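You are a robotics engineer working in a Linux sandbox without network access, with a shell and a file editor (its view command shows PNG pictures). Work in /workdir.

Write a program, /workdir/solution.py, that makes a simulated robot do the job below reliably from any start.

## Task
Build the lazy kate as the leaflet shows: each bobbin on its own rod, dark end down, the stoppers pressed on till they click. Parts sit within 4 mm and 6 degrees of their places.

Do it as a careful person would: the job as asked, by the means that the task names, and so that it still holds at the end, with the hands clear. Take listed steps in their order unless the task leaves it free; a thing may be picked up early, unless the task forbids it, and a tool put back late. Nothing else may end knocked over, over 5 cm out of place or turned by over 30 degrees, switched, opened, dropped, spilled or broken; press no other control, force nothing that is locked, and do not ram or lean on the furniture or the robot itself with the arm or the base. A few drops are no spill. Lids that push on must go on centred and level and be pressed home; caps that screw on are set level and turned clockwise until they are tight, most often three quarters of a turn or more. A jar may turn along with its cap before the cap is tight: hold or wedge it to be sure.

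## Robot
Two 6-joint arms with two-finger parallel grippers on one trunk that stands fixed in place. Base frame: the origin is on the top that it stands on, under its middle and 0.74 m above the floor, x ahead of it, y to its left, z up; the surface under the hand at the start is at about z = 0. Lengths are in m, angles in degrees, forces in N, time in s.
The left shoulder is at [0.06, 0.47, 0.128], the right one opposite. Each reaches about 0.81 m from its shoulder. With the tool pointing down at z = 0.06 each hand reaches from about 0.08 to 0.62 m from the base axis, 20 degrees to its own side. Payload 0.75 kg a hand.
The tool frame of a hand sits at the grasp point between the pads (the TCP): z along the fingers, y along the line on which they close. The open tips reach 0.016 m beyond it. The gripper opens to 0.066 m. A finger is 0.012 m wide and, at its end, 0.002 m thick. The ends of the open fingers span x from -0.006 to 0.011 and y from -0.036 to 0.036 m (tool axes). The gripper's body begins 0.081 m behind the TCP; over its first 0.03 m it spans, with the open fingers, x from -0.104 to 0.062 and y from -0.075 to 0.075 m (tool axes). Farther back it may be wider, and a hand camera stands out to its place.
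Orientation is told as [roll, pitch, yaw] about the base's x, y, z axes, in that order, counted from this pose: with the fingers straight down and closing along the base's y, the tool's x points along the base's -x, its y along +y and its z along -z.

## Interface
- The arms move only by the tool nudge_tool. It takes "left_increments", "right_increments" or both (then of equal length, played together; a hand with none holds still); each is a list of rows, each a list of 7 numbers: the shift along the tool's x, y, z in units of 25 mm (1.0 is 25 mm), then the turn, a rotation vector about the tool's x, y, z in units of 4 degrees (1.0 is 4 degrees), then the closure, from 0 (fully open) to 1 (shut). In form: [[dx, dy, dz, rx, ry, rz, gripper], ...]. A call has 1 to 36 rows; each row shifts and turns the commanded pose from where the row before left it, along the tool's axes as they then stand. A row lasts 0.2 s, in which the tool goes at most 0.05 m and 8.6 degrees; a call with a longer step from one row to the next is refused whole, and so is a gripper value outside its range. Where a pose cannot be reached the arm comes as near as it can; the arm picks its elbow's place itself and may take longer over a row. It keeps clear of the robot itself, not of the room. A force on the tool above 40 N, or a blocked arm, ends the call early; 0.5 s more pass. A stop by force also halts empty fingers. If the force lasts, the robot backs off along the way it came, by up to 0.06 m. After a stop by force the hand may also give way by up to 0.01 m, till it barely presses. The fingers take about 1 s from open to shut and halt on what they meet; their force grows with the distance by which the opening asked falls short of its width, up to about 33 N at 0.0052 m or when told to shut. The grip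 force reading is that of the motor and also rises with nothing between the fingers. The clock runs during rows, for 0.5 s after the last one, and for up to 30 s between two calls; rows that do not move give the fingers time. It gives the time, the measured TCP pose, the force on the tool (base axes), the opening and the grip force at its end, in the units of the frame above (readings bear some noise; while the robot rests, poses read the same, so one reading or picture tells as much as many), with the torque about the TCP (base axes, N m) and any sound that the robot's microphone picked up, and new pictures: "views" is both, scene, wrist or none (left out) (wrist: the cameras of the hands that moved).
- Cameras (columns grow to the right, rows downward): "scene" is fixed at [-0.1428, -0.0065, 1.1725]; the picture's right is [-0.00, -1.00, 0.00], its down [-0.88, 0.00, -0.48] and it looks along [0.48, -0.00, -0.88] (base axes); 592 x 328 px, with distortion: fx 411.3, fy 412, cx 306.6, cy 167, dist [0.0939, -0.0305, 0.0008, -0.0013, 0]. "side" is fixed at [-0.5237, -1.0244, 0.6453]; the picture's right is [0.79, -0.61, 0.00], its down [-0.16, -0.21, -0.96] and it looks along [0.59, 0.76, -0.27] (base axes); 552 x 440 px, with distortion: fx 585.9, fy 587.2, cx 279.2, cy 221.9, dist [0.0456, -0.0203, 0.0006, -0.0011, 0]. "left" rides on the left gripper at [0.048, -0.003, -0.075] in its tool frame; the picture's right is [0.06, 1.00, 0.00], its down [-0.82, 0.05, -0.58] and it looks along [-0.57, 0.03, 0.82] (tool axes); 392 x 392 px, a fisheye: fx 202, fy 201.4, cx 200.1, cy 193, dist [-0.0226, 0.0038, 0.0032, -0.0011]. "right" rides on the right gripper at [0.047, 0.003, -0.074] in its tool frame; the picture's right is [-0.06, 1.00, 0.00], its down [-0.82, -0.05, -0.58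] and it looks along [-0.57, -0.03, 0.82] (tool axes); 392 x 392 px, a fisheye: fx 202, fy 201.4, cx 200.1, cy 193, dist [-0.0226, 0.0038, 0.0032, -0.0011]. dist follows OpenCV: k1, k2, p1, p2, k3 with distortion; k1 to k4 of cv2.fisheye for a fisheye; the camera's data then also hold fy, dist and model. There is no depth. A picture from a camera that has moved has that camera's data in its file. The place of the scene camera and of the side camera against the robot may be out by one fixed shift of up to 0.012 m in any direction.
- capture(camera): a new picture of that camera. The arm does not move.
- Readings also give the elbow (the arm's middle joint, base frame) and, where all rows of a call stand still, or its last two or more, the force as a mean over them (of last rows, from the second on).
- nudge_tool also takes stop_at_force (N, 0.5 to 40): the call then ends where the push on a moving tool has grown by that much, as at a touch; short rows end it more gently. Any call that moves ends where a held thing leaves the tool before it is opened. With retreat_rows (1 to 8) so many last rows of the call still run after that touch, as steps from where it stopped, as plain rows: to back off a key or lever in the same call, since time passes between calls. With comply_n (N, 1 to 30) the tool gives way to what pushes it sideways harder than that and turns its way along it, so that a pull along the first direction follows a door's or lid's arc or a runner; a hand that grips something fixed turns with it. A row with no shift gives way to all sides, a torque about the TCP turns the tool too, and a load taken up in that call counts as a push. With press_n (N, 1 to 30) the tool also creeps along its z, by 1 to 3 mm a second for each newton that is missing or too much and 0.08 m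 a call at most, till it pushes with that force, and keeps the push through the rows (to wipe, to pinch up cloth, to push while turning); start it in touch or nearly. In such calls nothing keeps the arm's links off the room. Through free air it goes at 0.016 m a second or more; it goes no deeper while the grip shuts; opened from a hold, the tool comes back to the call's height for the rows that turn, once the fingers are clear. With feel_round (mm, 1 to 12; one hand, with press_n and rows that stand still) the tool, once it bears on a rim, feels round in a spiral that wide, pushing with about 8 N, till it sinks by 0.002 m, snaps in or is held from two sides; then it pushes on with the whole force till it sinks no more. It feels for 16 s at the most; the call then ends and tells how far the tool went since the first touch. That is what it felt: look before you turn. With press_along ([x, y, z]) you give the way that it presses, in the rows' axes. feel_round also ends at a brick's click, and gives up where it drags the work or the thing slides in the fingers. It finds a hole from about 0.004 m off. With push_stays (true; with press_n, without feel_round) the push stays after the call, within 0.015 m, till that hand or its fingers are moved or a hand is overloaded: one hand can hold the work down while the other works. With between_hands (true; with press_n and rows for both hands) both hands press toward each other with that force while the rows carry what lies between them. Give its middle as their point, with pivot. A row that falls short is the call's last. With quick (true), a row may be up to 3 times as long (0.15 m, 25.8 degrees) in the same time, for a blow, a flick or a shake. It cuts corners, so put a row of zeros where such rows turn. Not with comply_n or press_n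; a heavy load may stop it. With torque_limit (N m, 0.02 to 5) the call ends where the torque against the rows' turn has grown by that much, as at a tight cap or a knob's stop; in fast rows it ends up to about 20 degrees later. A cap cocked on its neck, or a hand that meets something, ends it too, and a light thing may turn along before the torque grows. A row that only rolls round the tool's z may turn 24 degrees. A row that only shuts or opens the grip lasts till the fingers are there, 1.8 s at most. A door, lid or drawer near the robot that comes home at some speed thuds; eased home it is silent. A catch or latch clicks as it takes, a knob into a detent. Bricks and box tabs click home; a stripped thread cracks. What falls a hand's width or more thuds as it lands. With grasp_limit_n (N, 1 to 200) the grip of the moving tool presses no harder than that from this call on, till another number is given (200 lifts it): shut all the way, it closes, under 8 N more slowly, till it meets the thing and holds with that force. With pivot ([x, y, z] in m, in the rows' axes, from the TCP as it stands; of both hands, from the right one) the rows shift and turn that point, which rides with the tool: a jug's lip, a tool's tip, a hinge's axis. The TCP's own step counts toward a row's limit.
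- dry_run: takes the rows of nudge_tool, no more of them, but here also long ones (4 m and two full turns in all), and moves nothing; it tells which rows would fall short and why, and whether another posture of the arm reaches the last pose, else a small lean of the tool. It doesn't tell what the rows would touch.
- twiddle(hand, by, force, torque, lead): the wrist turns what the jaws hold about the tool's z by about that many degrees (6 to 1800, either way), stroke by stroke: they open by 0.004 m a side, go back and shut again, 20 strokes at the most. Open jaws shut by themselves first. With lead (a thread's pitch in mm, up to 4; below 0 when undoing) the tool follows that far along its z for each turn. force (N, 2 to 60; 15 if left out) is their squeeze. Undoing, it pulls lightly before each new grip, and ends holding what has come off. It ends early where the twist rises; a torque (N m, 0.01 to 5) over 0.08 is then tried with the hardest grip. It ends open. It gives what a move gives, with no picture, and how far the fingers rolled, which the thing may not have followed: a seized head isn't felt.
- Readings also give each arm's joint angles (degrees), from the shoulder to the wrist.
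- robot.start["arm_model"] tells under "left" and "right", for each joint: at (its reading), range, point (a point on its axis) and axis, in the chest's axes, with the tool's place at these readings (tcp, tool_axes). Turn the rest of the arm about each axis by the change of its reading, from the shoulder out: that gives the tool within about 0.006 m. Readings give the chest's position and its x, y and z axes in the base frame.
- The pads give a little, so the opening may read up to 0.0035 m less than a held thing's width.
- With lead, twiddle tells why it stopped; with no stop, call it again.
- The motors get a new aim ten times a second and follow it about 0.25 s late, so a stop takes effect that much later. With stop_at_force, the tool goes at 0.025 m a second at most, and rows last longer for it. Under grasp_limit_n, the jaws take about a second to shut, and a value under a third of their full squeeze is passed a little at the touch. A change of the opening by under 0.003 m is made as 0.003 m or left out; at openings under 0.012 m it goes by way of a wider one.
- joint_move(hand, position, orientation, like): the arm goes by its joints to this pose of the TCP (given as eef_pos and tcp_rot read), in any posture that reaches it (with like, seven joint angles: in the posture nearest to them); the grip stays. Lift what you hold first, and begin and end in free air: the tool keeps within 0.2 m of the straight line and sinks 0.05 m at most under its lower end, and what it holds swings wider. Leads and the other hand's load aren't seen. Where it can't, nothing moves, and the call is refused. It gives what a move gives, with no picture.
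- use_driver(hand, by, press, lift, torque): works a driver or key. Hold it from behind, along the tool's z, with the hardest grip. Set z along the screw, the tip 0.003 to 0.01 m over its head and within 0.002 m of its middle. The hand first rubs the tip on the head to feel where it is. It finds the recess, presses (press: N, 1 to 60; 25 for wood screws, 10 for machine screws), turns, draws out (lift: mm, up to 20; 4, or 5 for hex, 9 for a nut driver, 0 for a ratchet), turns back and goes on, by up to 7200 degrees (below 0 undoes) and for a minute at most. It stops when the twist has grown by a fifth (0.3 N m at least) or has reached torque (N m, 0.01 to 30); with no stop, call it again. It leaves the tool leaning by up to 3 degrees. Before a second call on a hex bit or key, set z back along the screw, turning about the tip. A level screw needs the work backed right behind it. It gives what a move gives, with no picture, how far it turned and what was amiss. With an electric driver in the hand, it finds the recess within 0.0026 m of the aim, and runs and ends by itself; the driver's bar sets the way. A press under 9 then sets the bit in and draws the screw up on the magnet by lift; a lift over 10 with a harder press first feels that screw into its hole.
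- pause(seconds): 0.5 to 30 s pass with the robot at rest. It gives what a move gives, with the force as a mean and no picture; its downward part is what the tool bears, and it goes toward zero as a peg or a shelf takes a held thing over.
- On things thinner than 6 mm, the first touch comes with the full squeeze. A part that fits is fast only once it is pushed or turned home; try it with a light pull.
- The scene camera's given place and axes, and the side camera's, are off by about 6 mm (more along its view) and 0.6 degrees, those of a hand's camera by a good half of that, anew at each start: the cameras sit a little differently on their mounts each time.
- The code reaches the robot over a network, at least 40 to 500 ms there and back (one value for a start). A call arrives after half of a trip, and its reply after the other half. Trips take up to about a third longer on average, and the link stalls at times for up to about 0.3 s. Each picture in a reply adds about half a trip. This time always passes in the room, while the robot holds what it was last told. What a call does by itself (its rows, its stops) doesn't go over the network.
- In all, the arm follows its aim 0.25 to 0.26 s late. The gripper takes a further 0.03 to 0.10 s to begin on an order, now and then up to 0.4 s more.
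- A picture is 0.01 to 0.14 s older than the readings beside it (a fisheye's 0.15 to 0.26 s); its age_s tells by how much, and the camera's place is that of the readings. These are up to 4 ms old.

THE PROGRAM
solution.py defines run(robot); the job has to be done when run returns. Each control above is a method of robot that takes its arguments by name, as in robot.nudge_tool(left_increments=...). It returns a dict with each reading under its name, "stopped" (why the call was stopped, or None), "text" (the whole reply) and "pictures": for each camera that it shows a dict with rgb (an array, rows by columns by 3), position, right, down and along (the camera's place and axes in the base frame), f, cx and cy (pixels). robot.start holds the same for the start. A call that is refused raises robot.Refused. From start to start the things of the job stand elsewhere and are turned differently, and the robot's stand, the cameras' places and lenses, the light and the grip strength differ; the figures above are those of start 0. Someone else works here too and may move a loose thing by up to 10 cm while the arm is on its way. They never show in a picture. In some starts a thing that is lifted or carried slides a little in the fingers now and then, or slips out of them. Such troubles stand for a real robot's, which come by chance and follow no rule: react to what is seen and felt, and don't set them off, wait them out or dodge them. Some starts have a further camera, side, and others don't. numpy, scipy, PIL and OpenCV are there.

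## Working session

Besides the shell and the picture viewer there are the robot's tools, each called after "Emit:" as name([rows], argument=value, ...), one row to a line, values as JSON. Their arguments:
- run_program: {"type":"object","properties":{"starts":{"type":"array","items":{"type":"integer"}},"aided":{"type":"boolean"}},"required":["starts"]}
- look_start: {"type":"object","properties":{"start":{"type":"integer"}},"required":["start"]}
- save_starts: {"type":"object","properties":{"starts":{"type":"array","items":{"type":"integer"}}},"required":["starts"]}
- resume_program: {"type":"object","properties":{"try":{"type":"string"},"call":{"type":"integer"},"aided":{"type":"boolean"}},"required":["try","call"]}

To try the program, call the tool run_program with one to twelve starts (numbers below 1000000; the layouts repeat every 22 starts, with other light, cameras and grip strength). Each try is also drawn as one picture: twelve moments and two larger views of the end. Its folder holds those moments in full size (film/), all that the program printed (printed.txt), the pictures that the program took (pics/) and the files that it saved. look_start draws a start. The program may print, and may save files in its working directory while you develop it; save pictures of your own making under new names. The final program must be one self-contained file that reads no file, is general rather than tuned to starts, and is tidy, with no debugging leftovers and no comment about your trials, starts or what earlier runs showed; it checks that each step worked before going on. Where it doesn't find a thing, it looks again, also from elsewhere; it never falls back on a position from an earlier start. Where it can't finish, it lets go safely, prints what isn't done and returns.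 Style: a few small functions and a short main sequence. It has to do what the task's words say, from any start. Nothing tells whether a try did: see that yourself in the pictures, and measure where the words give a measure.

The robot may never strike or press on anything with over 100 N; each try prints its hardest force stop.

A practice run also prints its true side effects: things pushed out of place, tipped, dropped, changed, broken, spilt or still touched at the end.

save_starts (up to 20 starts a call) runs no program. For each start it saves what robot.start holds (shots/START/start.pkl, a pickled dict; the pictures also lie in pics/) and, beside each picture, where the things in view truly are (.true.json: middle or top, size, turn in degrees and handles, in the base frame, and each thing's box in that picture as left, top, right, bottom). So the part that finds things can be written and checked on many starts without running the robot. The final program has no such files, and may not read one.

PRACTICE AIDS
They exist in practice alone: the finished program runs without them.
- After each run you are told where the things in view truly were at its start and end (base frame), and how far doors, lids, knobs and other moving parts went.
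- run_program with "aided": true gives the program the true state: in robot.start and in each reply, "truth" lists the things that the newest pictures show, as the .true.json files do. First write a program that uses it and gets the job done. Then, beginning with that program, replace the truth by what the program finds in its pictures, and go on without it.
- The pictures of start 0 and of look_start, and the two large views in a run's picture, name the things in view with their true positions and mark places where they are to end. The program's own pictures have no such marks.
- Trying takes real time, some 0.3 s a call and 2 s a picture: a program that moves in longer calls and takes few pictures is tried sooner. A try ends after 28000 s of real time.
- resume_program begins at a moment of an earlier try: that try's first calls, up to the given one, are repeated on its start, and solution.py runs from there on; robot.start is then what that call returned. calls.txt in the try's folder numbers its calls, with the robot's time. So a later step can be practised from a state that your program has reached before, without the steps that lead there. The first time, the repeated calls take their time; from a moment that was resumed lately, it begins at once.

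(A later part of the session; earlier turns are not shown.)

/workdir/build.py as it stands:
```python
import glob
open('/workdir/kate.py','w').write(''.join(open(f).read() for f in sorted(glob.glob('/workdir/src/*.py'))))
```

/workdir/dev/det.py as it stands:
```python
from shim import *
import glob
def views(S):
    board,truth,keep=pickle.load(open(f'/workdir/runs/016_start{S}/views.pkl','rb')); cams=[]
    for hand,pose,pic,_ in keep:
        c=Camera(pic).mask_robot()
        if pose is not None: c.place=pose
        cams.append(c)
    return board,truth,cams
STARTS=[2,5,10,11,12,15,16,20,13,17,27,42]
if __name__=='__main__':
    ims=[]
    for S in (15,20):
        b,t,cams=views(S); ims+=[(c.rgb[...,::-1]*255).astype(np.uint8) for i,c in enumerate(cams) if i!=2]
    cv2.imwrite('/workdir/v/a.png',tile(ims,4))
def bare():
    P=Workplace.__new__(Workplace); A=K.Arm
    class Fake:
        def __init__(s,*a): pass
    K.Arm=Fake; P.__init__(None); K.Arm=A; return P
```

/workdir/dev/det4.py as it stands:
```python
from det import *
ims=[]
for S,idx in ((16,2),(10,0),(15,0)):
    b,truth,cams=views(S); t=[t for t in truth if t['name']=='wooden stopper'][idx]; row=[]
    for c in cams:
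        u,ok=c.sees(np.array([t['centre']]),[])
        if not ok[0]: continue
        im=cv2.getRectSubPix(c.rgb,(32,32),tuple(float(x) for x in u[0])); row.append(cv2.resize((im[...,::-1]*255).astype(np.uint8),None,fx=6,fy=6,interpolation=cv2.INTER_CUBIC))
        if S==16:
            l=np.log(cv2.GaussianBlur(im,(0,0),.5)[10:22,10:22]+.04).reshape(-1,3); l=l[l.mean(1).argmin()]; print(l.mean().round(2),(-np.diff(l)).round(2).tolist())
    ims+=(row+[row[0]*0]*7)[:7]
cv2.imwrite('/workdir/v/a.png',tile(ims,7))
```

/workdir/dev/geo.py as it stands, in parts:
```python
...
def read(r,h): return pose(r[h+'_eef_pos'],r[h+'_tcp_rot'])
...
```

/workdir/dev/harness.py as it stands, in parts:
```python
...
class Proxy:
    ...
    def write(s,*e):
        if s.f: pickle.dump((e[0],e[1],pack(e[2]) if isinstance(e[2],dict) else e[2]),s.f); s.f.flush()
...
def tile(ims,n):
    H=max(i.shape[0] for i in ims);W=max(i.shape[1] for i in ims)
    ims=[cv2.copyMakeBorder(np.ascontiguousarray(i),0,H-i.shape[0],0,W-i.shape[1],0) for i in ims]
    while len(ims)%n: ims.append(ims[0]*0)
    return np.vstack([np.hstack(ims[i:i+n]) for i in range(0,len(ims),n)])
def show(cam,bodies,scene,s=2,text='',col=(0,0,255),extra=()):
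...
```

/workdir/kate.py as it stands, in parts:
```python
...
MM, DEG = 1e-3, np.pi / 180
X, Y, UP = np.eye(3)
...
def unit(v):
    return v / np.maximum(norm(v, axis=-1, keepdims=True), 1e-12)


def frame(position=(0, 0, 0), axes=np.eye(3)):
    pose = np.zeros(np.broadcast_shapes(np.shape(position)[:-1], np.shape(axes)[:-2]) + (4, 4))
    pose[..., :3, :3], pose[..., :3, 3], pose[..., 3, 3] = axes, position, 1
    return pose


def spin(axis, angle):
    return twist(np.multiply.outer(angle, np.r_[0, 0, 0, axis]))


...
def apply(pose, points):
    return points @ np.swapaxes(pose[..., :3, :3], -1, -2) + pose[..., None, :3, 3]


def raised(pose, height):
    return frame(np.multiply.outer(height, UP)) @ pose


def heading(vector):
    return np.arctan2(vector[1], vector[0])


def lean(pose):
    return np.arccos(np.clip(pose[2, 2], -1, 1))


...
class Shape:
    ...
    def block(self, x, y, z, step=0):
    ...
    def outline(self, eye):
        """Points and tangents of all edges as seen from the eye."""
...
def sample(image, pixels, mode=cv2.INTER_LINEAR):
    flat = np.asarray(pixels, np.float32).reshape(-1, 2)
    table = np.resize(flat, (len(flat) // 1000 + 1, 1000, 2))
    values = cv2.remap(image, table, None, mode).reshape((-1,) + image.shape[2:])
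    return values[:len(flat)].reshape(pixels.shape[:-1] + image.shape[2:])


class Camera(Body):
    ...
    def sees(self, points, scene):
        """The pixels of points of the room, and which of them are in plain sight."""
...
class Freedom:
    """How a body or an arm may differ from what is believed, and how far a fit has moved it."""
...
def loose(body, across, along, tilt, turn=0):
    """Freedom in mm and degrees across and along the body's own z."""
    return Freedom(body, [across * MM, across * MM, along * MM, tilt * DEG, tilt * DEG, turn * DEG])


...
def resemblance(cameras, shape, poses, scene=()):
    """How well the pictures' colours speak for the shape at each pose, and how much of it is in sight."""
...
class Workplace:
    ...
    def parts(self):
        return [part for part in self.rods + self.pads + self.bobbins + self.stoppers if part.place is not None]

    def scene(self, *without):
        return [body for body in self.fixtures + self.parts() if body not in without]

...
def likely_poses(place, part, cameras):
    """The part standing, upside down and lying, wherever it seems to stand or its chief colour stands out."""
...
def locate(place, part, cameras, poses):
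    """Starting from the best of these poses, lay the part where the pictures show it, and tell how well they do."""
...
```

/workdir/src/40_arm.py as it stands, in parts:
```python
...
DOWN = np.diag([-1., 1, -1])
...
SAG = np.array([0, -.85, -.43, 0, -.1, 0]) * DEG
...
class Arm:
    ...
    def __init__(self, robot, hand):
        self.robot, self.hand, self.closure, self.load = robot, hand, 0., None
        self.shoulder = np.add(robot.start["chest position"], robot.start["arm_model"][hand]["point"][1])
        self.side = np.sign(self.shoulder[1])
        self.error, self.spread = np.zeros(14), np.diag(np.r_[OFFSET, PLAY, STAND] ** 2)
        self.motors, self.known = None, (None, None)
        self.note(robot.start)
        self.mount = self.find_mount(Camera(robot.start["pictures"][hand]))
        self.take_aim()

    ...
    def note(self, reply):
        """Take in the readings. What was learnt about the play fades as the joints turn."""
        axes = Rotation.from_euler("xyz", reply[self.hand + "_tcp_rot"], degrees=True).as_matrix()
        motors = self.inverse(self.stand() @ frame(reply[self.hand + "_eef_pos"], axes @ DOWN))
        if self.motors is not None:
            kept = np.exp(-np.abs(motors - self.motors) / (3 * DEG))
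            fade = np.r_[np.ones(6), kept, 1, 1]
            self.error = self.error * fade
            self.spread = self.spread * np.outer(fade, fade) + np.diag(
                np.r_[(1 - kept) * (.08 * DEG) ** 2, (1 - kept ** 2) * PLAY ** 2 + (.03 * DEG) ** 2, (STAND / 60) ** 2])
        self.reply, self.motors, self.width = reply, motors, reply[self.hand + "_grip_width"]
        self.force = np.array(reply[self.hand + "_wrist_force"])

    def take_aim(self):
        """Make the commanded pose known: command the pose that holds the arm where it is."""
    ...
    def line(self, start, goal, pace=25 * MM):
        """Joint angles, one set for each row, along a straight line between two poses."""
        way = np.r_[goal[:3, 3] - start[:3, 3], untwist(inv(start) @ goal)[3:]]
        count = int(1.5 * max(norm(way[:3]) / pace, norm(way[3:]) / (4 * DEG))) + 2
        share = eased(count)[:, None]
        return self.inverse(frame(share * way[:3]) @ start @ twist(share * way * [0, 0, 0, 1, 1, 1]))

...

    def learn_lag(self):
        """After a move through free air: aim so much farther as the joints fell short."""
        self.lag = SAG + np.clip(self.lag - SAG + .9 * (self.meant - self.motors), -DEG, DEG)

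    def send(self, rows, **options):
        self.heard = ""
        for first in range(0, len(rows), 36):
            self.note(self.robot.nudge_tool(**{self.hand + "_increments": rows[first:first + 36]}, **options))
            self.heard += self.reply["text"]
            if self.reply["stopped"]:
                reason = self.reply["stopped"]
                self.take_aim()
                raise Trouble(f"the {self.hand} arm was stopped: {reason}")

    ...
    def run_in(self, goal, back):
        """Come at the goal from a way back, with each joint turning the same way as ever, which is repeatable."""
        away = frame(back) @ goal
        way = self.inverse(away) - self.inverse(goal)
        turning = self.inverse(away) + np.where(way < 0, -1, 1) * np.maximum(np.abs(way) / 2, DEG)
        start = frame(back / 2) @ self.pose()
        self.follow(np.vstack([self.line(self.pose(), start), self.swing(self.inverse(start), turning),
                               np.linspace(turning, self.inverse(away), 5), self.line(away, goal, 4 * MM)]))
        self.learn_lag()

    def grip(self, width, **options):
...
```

```bash
cd /workdir; cp -r src /tmp/src_old; python3 - <<'E'
import re
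def sub(f,a,b):
    s=open(f).read(); assert s.count(a)==1,(f,a,s.count(a)); open(f,'w').write(s.replace(a,b))
f='src/40_arm.py'
sub(f,"self.robot, self.hand, self.closure, self.load = robot, hand, 0., None","self.robot, self.hand, self.closure, self.load, self.clicks = robot, hand, 0., None, 0")
sub(f,"""        self.force = np.array(reply[self.hand + "_wrist_force"])
""","""        self.force = np.array(reply[self.hand + "_wrist_force"])
        self.clicks += any(sound in str(reply.get("heard")) for sound in ("snap", "click"))
""")
sub(f,"""    def learn_lag(self):
        \"\"\"After a move through free air: aim so much farther as the joints fell short.\"\"\"
        self.lag = SAG + np.clip(self.lag - SAG + .9 * (self.meant - self.motors), -DEG, DEG)
""","""    def learn_lag(self, gain=.9):
        \"\"\"After a move through free air: aim so much farther as the joints fell short.\"\"\"
        self.lag = SAG + np.clip(self.lag - SAG + gain * (self.meant - self.motors), -DEG, DEG)
""")
sub(f,"""        self.heard = ""
""","")
sub(f,"""            self.heard += self.reply["text"]
""","")
sub(f,"np.where(way < 0, -1, 1)","np.where(way < -.05 * DEG, -1, 1)")
sub(f,"""self.line(away, goal, 4 * MM)]))
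        self.learn_lag()
""","""self.line(away, goal, 4 * MM)]))
""")
E
cat > src/50_parts.py <<'E'


# ---------------------------------------------------------------- parts

def tool(position, azimuth, tilt):
    """The tool's pose when it points down, tilted toward the azimuth."""
    return frame(position) @ spin(UP, azimuth * DEG) @ spin(Y, -tilt * DEG) @ frame(axes=DOWN)


def backed(pose, distance):
    return pose @ frame(np.multiply.outer(distance, -UP))


class Kind:
    """What parts of one kind share: their size, how they are gripped and how far they go in.

    Holds are (height on the part, depth in the fingers); drops are the heights from which
    it may be let slide home. The first hold, tilt and drop are the ones to prefer.
    """

    def __init__(self, height, width, opening, squeeze, holds, tilts, depth, drops):
        self.squeeze, self.drops = squeeze, np.array(drops) * MM
        self.height, self.width, self.opening, self.depth = np.array([height, width, opening, depth]) * MM
        self.grips, self.costs = [], []
        for (rank, (z, depth)), tilt in itertools.product(enumerate(holds), tilts):
            z = z if abs(tilt) <= 90 else height - z
            self.grips.append(tool(z * MM * UP, 0, tilt) @ frame(np.array([-3.3, 0, -depth]) * MM))
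            self.costs.append(.4 * rank + min(abs(tilt - tilts[0]) / 60, 1))
        self.grips, self.costs = np.array(self.grips), np.array(self.costs)


RODS = Kind(150, 8, 30, 200, [(55, 4), (75, 12)], [45, 55, 90, -45, -55], 22, [2])
PADS = Kind(8, 40, 58, 6, [(4.5, 9), (5.5, 13)], [50, 55, 45, 35, 20], 128, [6, 30, 55, 90])
BOBBINS = Kind(100, 46.5, 66, 200, [(55, 3)], [45, 55, 35, 90, -45, -55, 125, 135, -125, -135], 120, [2, 25])
STOPPERS = Kind(26, 25, 46, 200, [(14, 8), (15, 11)], [40, 30, 50, 20, 90, -40, -50, 130, 140, -130, -140], 12, [1])


class Part(Body):
    """A part of the kit. Its place is None while it is not known."""

    def __init__(self, name, kind, shape, place=None, carrier=None):
        super().__init__(shape, place, carrier)
        self.name, self.kind, self.seat, self.clicked, self.failures = name, kind, None, False, 0

    def middle(self):
        return (self.pose() @ frame(UP * self.kind.height / 2))[:3, 3]

    def freedom(self, scale=1):
        """How it may have moved: between the fingers, in its hole, or where it stands."""
        if isinstance(self.carrier, Arm):
            x, y, z = self.place[:3, :3]
            shifts, turns = [2 * x, .4 * y / scale, 2 * z], [2 * y, unit(np.cross(y, UP))]
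            pivot = inv(self.place)[:3, 3]
        elif self.kind is RODS and self.carrier:
            shifts, turns, pivot = np.diag([.5, .5, .5]), [1.5 * X, 1.5 * Y], 10 * MM * UP
        else:
            axes, tilt = self.pose()[:3, :3], 1.2 if self.kind.height > 50 * MM else .4
            shifts, turns, pivot = axes * [[2], [2], [.4]], axes * [[tilt], [tilt], [2]], UP * self.kind.height / 2
        shifts, turns = np.array(shifts) * MM, np.array(turns) * DEG
        return Freedom(self, scale * np.block([[shifts, 0 * shifts], [np.cross(pivot, turns), turns]]).T)


class Seat:
    """Where one of these parts goes: into a hole of the base, or over the top of the rod in that hole."""

    def __init__(self, parts, base, y, hole=None):
        self.parts, self.kind, self.base, self.y, self.hole, self.part = parts, parts[0].kind, base, y, hole, None
        self.name = f"the {('middle', 'left', 'right')[np.sign(y)]} {parts[0].name}"

    def host(self):
        return self.hole.part if self.hole else self.base

    def pose(self, height):
        mouth = UP * RODS.height if self.hole else np.array([0, self.y, 39]) * MM
        return self.host().pose() @ raised(frame(mouth), height)

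    def offset(self, part):
        """How far the part's lower end is off the mouth's axis, and how high above the mouth."""
        x, y, z = (inv(self.pose(0)) @ part.pose())[:3, 3]
        return np.hypot(x, y), z

    def done(self):
        return self.part is not None and (self.part.clicked or self.kind is not STOPPERS)
E
sed -n 1,200p src/70_finding.py >/dev/null; cd dev; python3 - <<'E'
import sys; sys.path.insert(0,'/workdir/dev')
E
cd /workdir; python3 build.py; cd dev; python3 det4.py
```

```text
-1.13 [0.36000001430511475, 0.36000001430511475]
-1.55 [0.7200000286102295, 0.6499999761581421]
-1.18 [0.3499999940395355, 0.3799999952316284]
-2.18 [0.699999988079071, 0.8700000047683716]
-1.4 [0.5400000214576721, 0.5699999928474426]
-2.4 [0.75, 0.7400000095367432]
```

View /workdir/v/a.png

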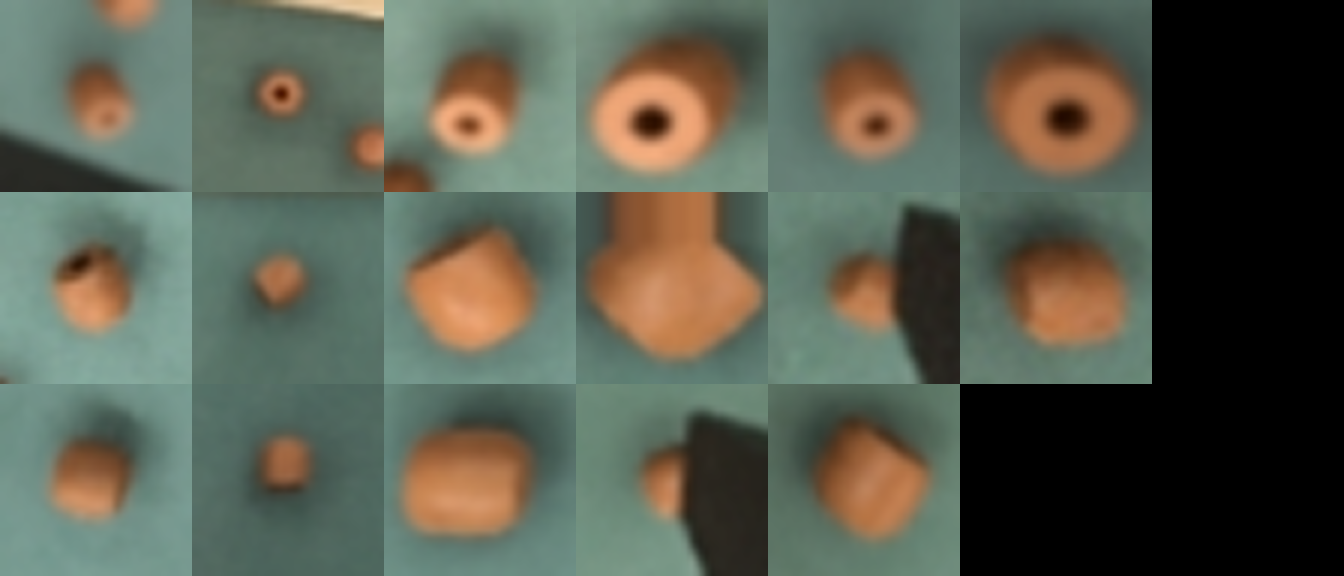

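```bash
cd /workdir/dev; cat > det5.py <<'E'
from det import *
ims=[]
for S,idx in ((16,2),(10,0),(15,0),(15,1)):
    P=bare(); b,truth,cams=views(S); P.board.place=b; t=[t for t in truth if t['name']=='wooden stopper'][idx]; print(t)
    fit([cams[2]],P.scene(),P.scene(),[loose(cams[2],8,10,.7,.7)],(10,3,2)); cs=[cams[i] for i in (0,1,2,3,6)]
    p=P.stoppers[0]; out=[]
    for name,R in [('up',np.eye(4)),('down',spin(Y,np.pi))]+[(a,spin(UP,a*DEG)@spin(Y,np.pi/2)) for a in range(0,360,30)]:
        p.place=frame(t['centre'])@R@frame(-UP*.013)
        n,m=fit(cs,[p],P.scene(),[p.freedom(2)],(4,2,2),20); sc,si=resemblance(cs,p.shape,p.pose()[None],P.scene(p))
        print('  ',name,n,'match %.2f col %.2f'%(m,sc[0]/(si[0]+.3)),(p.middle()-t['centre'])*1e3,'%.0f %.0f'%(lean(p.pose())/DEG,heading(p.pose()[:3,2])/DEG)); out.append((m,p.place))
    p.place=max(out,key=lambda o:o[0])[1]; row=[]
    for c in cams:
        u,ok=c.sees(np.array([t['centre']]),[])
        if not ok[0]: continue
        im=show(c,[],[],6); 
        pts=apply(p.pose(),p.shape.outline((inv(p.pose())@c.pose())[:3,3])[0]); U,k=c.sees(pts,P.scene())
        for x in U[k]: cv2.circle(im,tuple(int(v) for v in (x+.5)*6),1,(255,0,0),-1)
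        row.append(cv2.getRectSubPix(im,(192,192),tuple(float(x+.5)*6 for x in u[0])))
    ims+=(row+[row[0]*0]*7)[:7]
cv2.imwrite('/workdir/v/a.png',tile(ims,7))
E
python3 det5.py
```

```text
{'name': 'wooden stopper', 'centre': [0.158, -0.023, 0.013], 'size': [0.026, 0.026, 0.026], 'yaw': 90.0, 'tilt': 180, 'foot_top_z': [0.0, 0.026]}
   up 183 match 0.75 col 0.18 [-0.7  1.2  2.4] 0 -133
   down 242 match 0.72 col 0.17 [-0.7  0.6  1.6] 180 86
   0 248 match 0.65 col 0.25 [-0.3  1.   1.8] 90 2
   30 277 match 0.61 col 0.15 [0.3 1.2 1.7] 90 17
   60 274 match 0.62 col 0.17 [-0.7  0.9  2.4] 90 72
   90 264 match 0.63 col 0.18 [-0.7  1.   2.4] 90 91
   120 265 match 0.56 col 0.17 [-0.7  1.2  2.2] 90 110
   150 269 match 0.52 col 0.14 [-0.3  1.3  2. ] 90 162
   180 282 match 0.69 col 0.19 [-1.4  0.9  1.8] 90 -179
   210 258 match 0.56 col 0.15 [-0.9  1.   1.7] 90 -163
   240 251 match 0.61 col 0.17 [-0.9  0.2  2.4] 90 -108
   270 249 match 0.66 col 0.21 [-0.7  0.4  2.4] 90 -89
   300 258 match 0.61 col 0.22 [-0.6  0.6  2.3] 90 -71
   330 262 match 0.53 col 0.10 [1.1 1.  1.8] 90 -19
{'name': 'wooden stopper', 'centre': [0.151, 0.136, 0.012], 'size': [0.026, 0.026, 0.026], 'yaw': -156.0, 'tilt': 94, 'foot_top_z': [-0.004, 0.029]}
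   up 139 match 0.58 col 0.31 [-0.7 -0.7 -0.1] 0 -87
   down 226 match 0.45 col 0.03 [-0.9 -0.1  0.8] 180 82
   0 228 match 0.57 col 0.25 [0.  0.9 1. ] 90 -3
   30 237 match 0.47 col 0.17 [0.1 0.5 0.4] 90 31
   60 239 match 0.50 col 0.15 [-0.2  1.2  0.3] 90 62
   90 240 match 0.56 col 0.21 [-0.8  1.3  0.4] 90 95
   120 235 match 0.70 col 0.21 [-1.6  0.5  1.3] 90 124
   150 230 match 0.63 col 0.24 [-1.9  0.7  1.3] 90 147
   180 259 match 0.60 col 0.24 [-0.7  1.   0.9] 90 178
   210 244 match 0.46 col 0.16 [-1.5 -0.6  0.5] 90 -153
   240 239 match 0.47 col 0.18 [-0.9  0.1  0.4] 90 -116
   270 239 match 0.52 col 0.21 [-0.7  0.7  0.6] 90 -85
   300 258 match 0.69 col 0.27 [-0.9 -0.6  1.2] 90 -56
   330 255 match 0.67 col 0.26 [-1.2  0.2  1.4] 90 -35
{'name': 'wooden stopper', 'centre': [0.137, 0.147, 0.013], 'size': [0.026, 0.026, 0.026], 'yaw': 91.0, 'tilt': 88, 'foot_top_z': [-0.004, 0.029]}
   up 155 match 0.52 col 0.30 [-2.  -0.9  0.1] 0 -83
   down 214 match 0.47 col 0.08 [-2.4 -1.   0.5] 180 23
   0 228 match 0.66 col 0.27 [-1.4 -0.5  0.7] 90 0
   30 221 match 0.58 col 0.26 [-1.9 -0.4  0.6] 90 24
   60 226 match 0.49 col 0.27 [-2.  -0.5  0.4] 90 59
   90 229 match 0.55 col 0.19 [-2.2  1.3  0.3] 90 93
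   120 236 match 0.51 col 0.21 [-2.4  0.9  0.4] 90 117
   150 233 match 0.56 col 0.28 [-2.1 -0.3  0.8] 90 161
   180 257 match 0.67 col 0.30 [-2.2 -0.6  0.5] 90 180
   210 238 match 0.57 col 0.21 [-2.5 -0.7  0.3] 90 -157
   240 236 match 0.48 col 0.19 [-2.4 -0.3 -0.1] 90 -121
   270 231 match 0.54 col 0.23 [-2.2 -0.1  0.6] 90 -89
   300 237 match 0.52 col 0.27 [-1.8  0.3  0.9] 90 -62
   330 238 match 0.57 col 0.27 [-1.8 -0.3  1. ] 90 -19
{'name': 'wooden stopper', 'centre': [0.143, -0.01, 0.013], 'size': [0.026, 0.026, 0.026], 'yaw': -141.0, 'tilt': 0, 'foot_top_z': [0.0, 0.026]}
   up 194 match 0.84 col 0.23 [-1.1 -0.8  0.1] 0 -121
   down 255 match 0.67 col 0.00 [-1.1 -0.9 -0.6] 180 41
   0 245 match 0.61 col 0.22 [-0.7 -0.8 -0.4] 90 1
   30 274 match 0.60 col 0.14 [-0.4 -0.7 -0.4] 90 19
   60 267 match 0.59 col 0.17 [-1.1 -0.4 -0.3] 90 71
   90 265 match 0.66 col 0.16 [-1.   0.  -0.3] 90 92
   120 259 match 0.59 col 0.14 [-1.2 -0.3 -0.4] 90 109
   150 258 match 0.50 col 0.11 [-1.  -0.5 -0.4] 90 160
   180 274 match 0.66 col 0.19 [-1.7 -0.9 -0.4] 90 -179
   210 246 match 0.55 col 0.16 [-1.4 -1.1 -0.4] 90 -160
   240 237 match 0.59 col 0.18 [-1.2 -1.2 -0.3] 90 -108
   270 240 match 0.69 col 0.20 [-1.  -1.1 -0.4] 90 -88
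   300 253 match 0.66 col 0.22 [-1.  -1.2 -0.4] 90 -71
   330 259 match 0.52 col 0.10 [ 0.2 -0.9 -0.5] 90 -20
```

View /workdir/v/a.png

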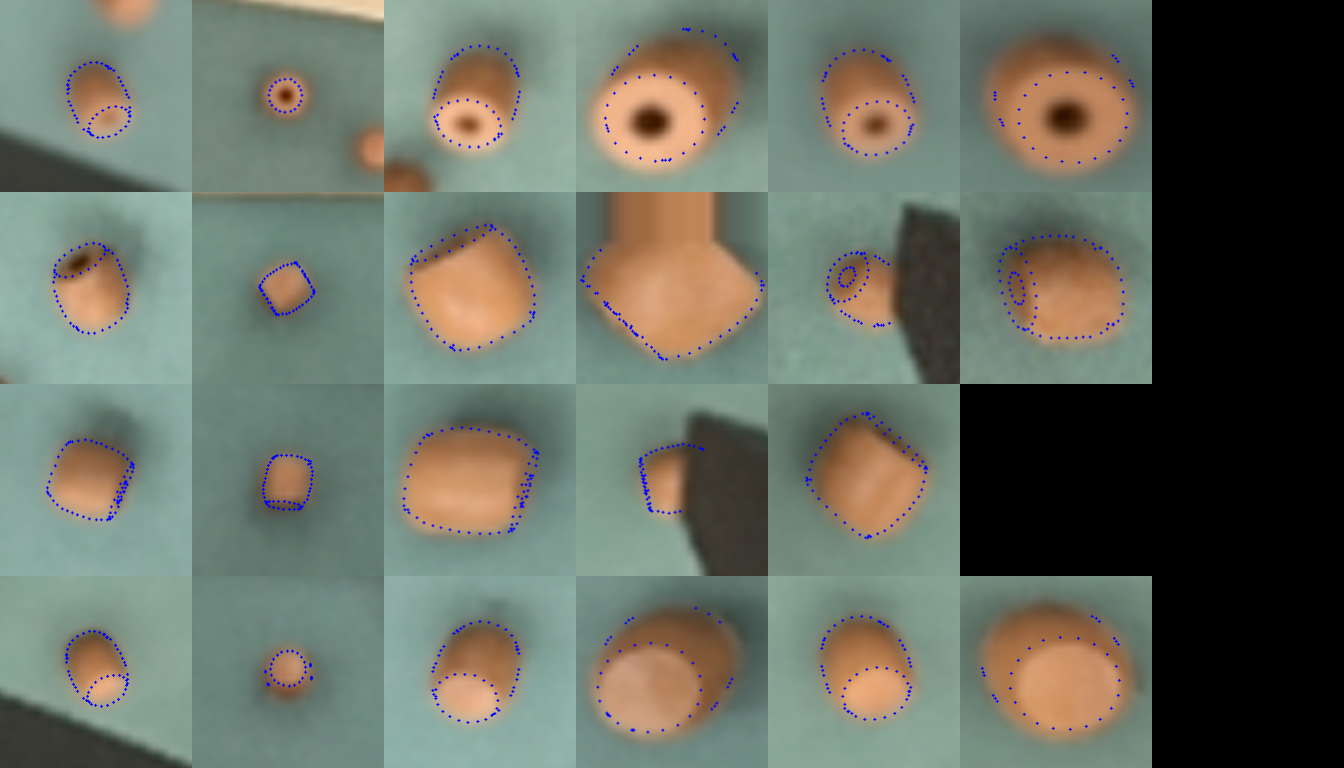

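```bash
cd /workdir/dev; cat > det6.py <<'E'
from det import *
S=12;P=bare(); b,truth,cams=views(S); P.board.place=b
fit([cams[2]],P.scene(),P.scene(),[loose(cams[2],8,10,.7,.7)],(10,3,2)); cs=[cams[i] for i in (0,1,2,3,6)]
for t in truth:
    if 'bobbin' in t['name']: print(t)
for p in P.bobbins:
    m=locate(P,p,cs,likely_poses(P,p,cs)); print(p.name,[(round(r[0],2),(r[1]@frame(UP*.05))[:3,3]*1e3,round(lean(r[1])/DEG)) for r in P.results])
cv2.imwrite('/workdir/v/a.png',tile([show(c,P.bobbins,P.scene(),1.3) for c in cs],3))
E
python3 det6.py
```

```text
{'name': 'spinning bobbin', 'centre': [0.447, -0.295, 0.054], 'size': [0.056, 0.056, 0.1], 'yaw': -140.0, 'tilt': 11, 'foot_top_z': [-0.002, 0.11]}
{'name': 'spinning bobbin', 'centre': [0.234, -0.132, 0.059], 'size': [0.056, 0.056, 0.1], 'yaw': 1.0, 'tilt': 0, 'foot_top_z': [0.009, 0.109]}
{'name': 'spinning bobbin', 'centre': [0.401, -0.151, 0.059], 'size': [0.056, 0.056, 0.1], 'yaw': -171.0, 'tilt': 0, 'foot_top_z': [0.009, 0.109]}
orange bobbin [(np.float64(0.86), array([ 233.9, -132.3,   59.5]), 0), (np.float64(0.81), array([ 447.6, -295.8,   55.5]), 11), (np.float64(0.8), array([ 401.3, -151.6,   59.4]), 0), (np.float64(0.07), array([-22.7, 419.8,  53.6]), 16), (np.float64(0.01), array([-10.5, 617.6,  28.6]), 89)]
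grey bobbin [(np.float64(0.72), array([ 401.3, -151.6,   59.5]), 0), (np.float64(0.16), array([224.3, 132.2,  34.7]), 91), (np.float64(0.06), array([-19.1, 418.5,  53.1]), 14), (np.float64(0.02), array([ 11. , 558.6,  28.4]), 91), (np.float64(-0.03), array([-11.1, 617.9,  28.3]), 89)]
teal bobbin [(np.float64(0.07), array([-15.7, 413.7,  52.8]), 13), (np.float64(0.0), array([-13.5, 418. ,  27.9]), 90), (np.float64(0.0), array([  25. , -490. ,   49.5]), 0), (np.float64(0.0), array([  25., -490.,   50.]), 180), (np.float64(0.0), array([  25.1, -487.7,   27.9]), 90)]
```

View /workdir/v/a.png

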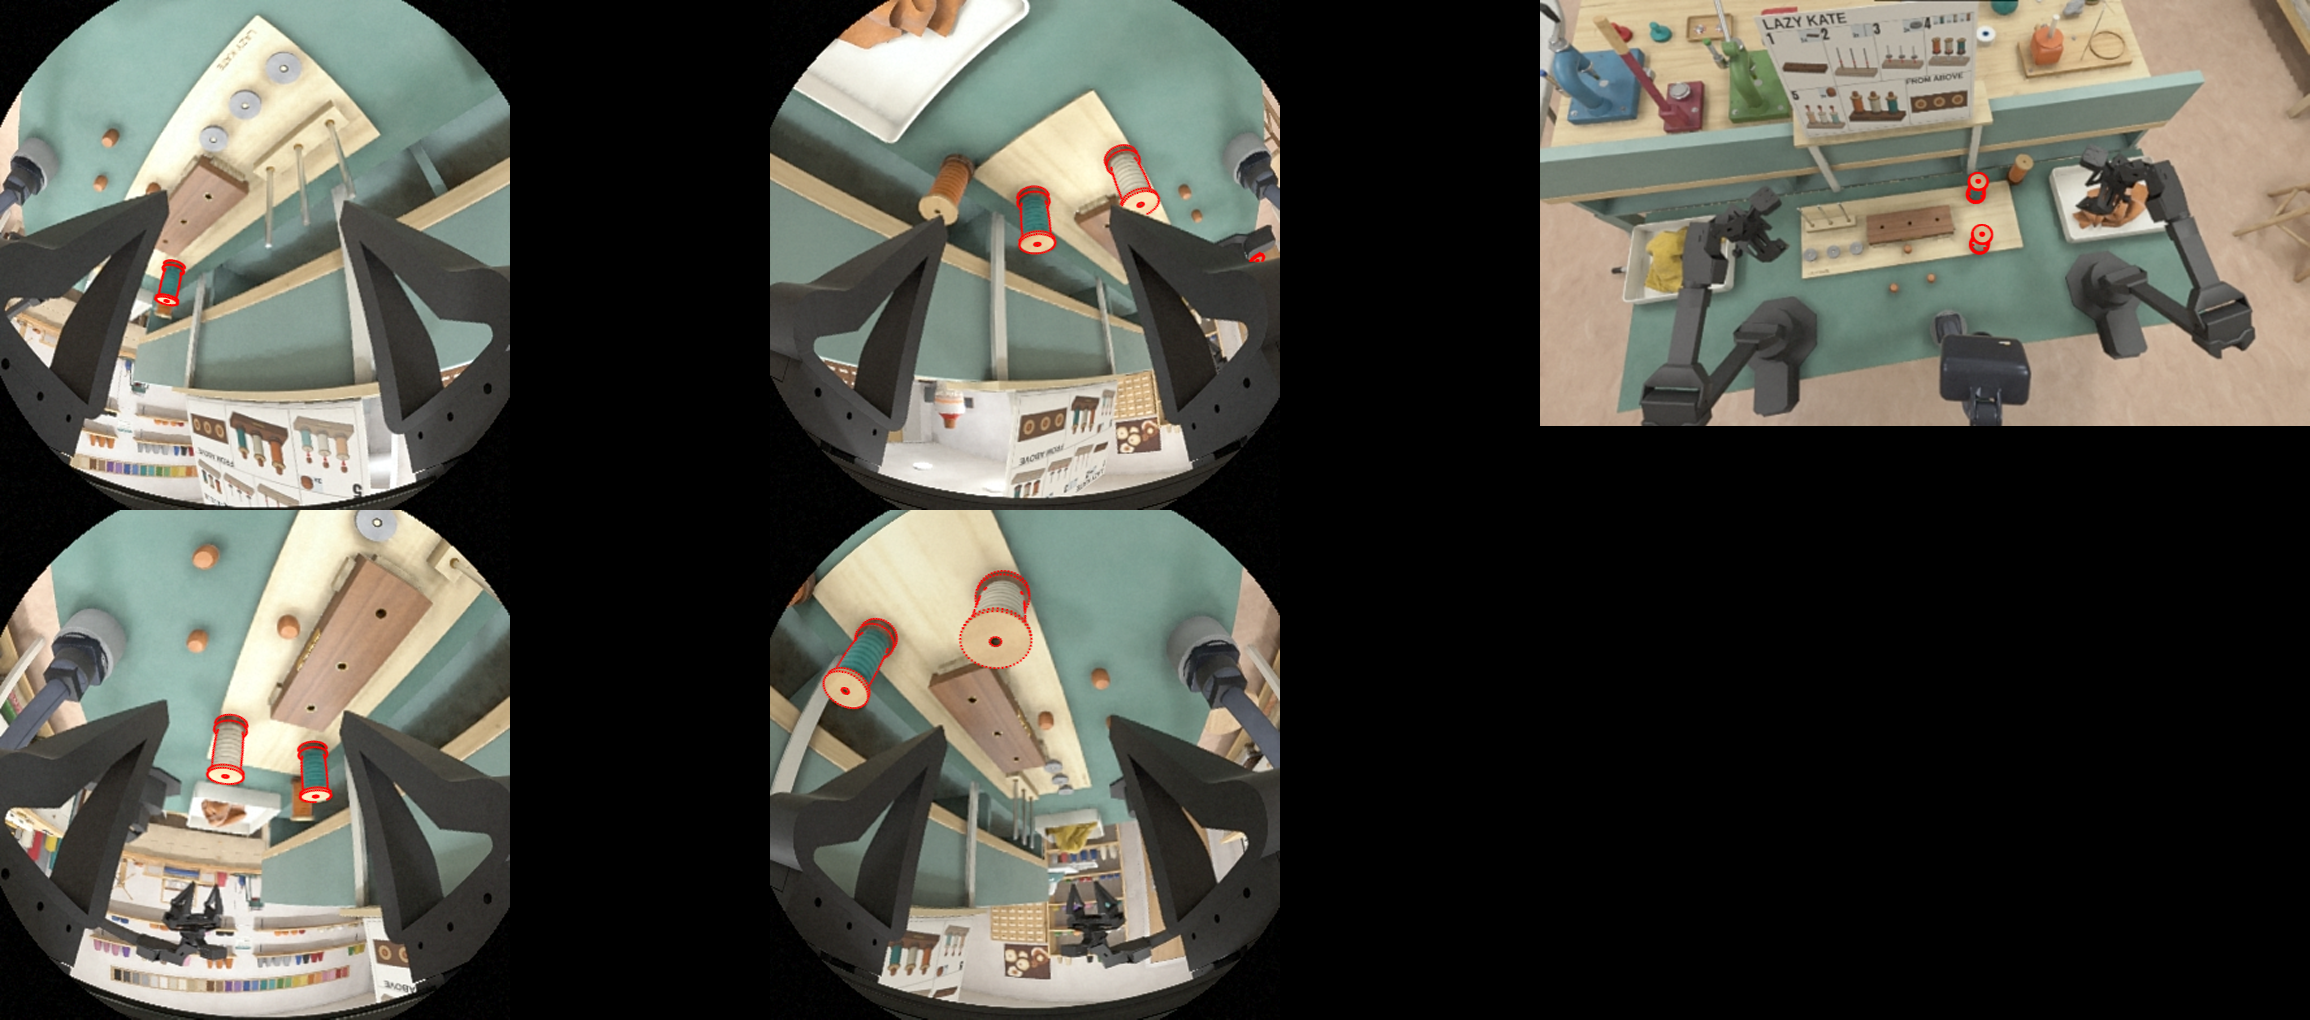

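```bash
cd /workdir/dev; cat > det7.py <<'E'
from det import *
np.set_printoptions(precision=2)
rows={}
def col(c,pts,nrm,scene):
    u,ok=c.sees(pts,scene); ok&=(unit(c.pose()[:3,3]-pts)*nrm).sum(1)>.35
    if ok.sum()<3: return None
    l=np.log(sample(c.rgb,u[ok])+.04); l=np.median(l,0); return np.array([l.mean(),l[0]-l[1],l[1]-l[2]])
for S in STARTS:
    P=bare(); b,truth,cams=views(S); P.board.place=b
    fit([cams[2]],P.scene(),P.scene(),[loose(cams[2],8,10,.7,.7)],(10,3,2))
    T=[t for t in truth if 'bobbin' in t['name']]; ST=[t for t in truth if 'stopper' in t['name']]
    for p,t in zip(P.bobbins+P.stoppers,T+ST): p.place=frame(np.array(t['centre'])-UP*p.kind.height/2)
    for i,c in enumerate(cams):
        got={}
        for body,names,t in [(P.board,('pine','mat','walnut'),None)]+[(p,(p.name.split()[0],'dark','beech'),t) for p,t in zip(P.bobbins,T)]+[(p,('cherry',),t) for p,t in zip(P.stoppers,ST)]+[(P.pads[1],('felt',),None),(P.rods[1],('steel',),None)]:
            if t and t['tilt']>5: continue
            for n in names:
                s=body.shape.spots; s=s[(s[:,6]==list(COLOURS).index(n))&(s[:,7]>0)]
                v=col(c,apply(body.pose(),s[:,:3]),s[:,3:6]@body.pose()[:3,:3].T,P.scene(body) if body is not P.board else P.parts())
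                if v is not None: got[n]=v
        if 'pine' in got:
            for n,v in got.items(): rows.setdefault(n,[]).append(np.r_[v,v-got['pine']])
for n,r in rows.items():
    r=np.array(r); print('%7s'%n,len(r),COLOURS[n],'\n      raw',np.median(r[:,:3],0),r[:,:3].std(0),np.percentile(r[:,1],[2,98]),' rel',np.median(r[:,3:],0),r[:,3:].std(0))
E
python3 det7.py
```

```text
   pine 108 (-0.3, 0.1, 0.23, 0.35, 0.06, 0.06) 
      raw [-0.2   0.08  0.22] [0.11 0.04 0.03] [0.   0.15]  rel [0. 0. 0.] [0. 0. 0.]
    mat 108 (-0.7, -0.22, 0.1, 0.5, 0.08, 0.06) 
      raw [-0.66 -0.21  0.1 ] [0.15 0.06 0.03] [-0.26  0.05]  rel [-0.45 -0.3  -0.12] [0.09 0.08 0.03]
 walnut 108 (-0.85, 0.28, 0.26, 0.35, 0.08, 0.08) 
      raw [-0.72  0.26  0.22] [0.15 0.05 0.06] [0.2  0.36]  rel [-0.53  0.19  0.01] [0.11 0.05 0.06]
   grey 49 (-0.45, 0.05, 0.14, 0.45, 0.05, 0.06) 
      raw [-0.48  0.06  0.17] [0.13 0.02 0.02] [0.01 0.11]  rel [-0.37 -0.02 -0.04] [0.16 0.04 0.04]
   dark 86 (-1.3, 0.23, 0.29, 0.35, 0.12, 0.11) 
      raw [-1.3   0.23  0.27] [0.19 0.07 0.06] [0.05 0.32]  rel [-1.13  0.15  0.06] [0.18 0.07 0.06]
 cherry 97 (-0.85, 0.39, 0.4, 0.45, 0.09, 0.11) 
      raw [-0.53  0.34  0.35] [0.22 0.06 0.06] [0.2  0.42]  rel [-0.33  0.26  0.14] [0.22 0.07 0.06]
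   felt 73 (-0.55, 0, 0.03, 0.45, 0.05, 0.05) 
      raw [-0.44  0.01  0.03] [0.12 0.02 0.03] [-0.03  0.08]  rel [-0.26 -0.07 -0.19] [0.06 0.03 0.02]
  steel 63 (-0.8, 0.03, 0.13, 0.4, 0.1, 0.1) 
      raw [-0.73  0.05  0.18] [0.15 0.06 0.06] [-0.06  0.17]  rel [-0.52 -0.01 -0.01] [0.11 0.06 0.06]
 orange 35 (-1, 0.58, 0.64, 0.45, 0.14, 0.2) 
      raw [-1.11  0.55  0.64] [0.15 0.1  0.13] [0.29 0.62]  rel [-0.91  0.45  0.38] [0.17 0.09 0.14]
  beech 92 (-0.45, 0.17, 0.32, 0.4, 0.07, 0.08) 
      raw [-0.38  0.17  0.32] [0.25 0.04 0.04] [0.07 0.24]  rel [-0.16  0.09  0.09] [0.26 0.04 0.05]
   teal 59 (-1.15, -0.62, 0.07, 0.45, 0.22, 0.08) 
      raw [-1.3  -0.64  0.07] [0.15 0.21 0.04] [-0.74  0.05]  rel [-1.07 -0.67 -0.13] [0.12 0.21 0.04]
```

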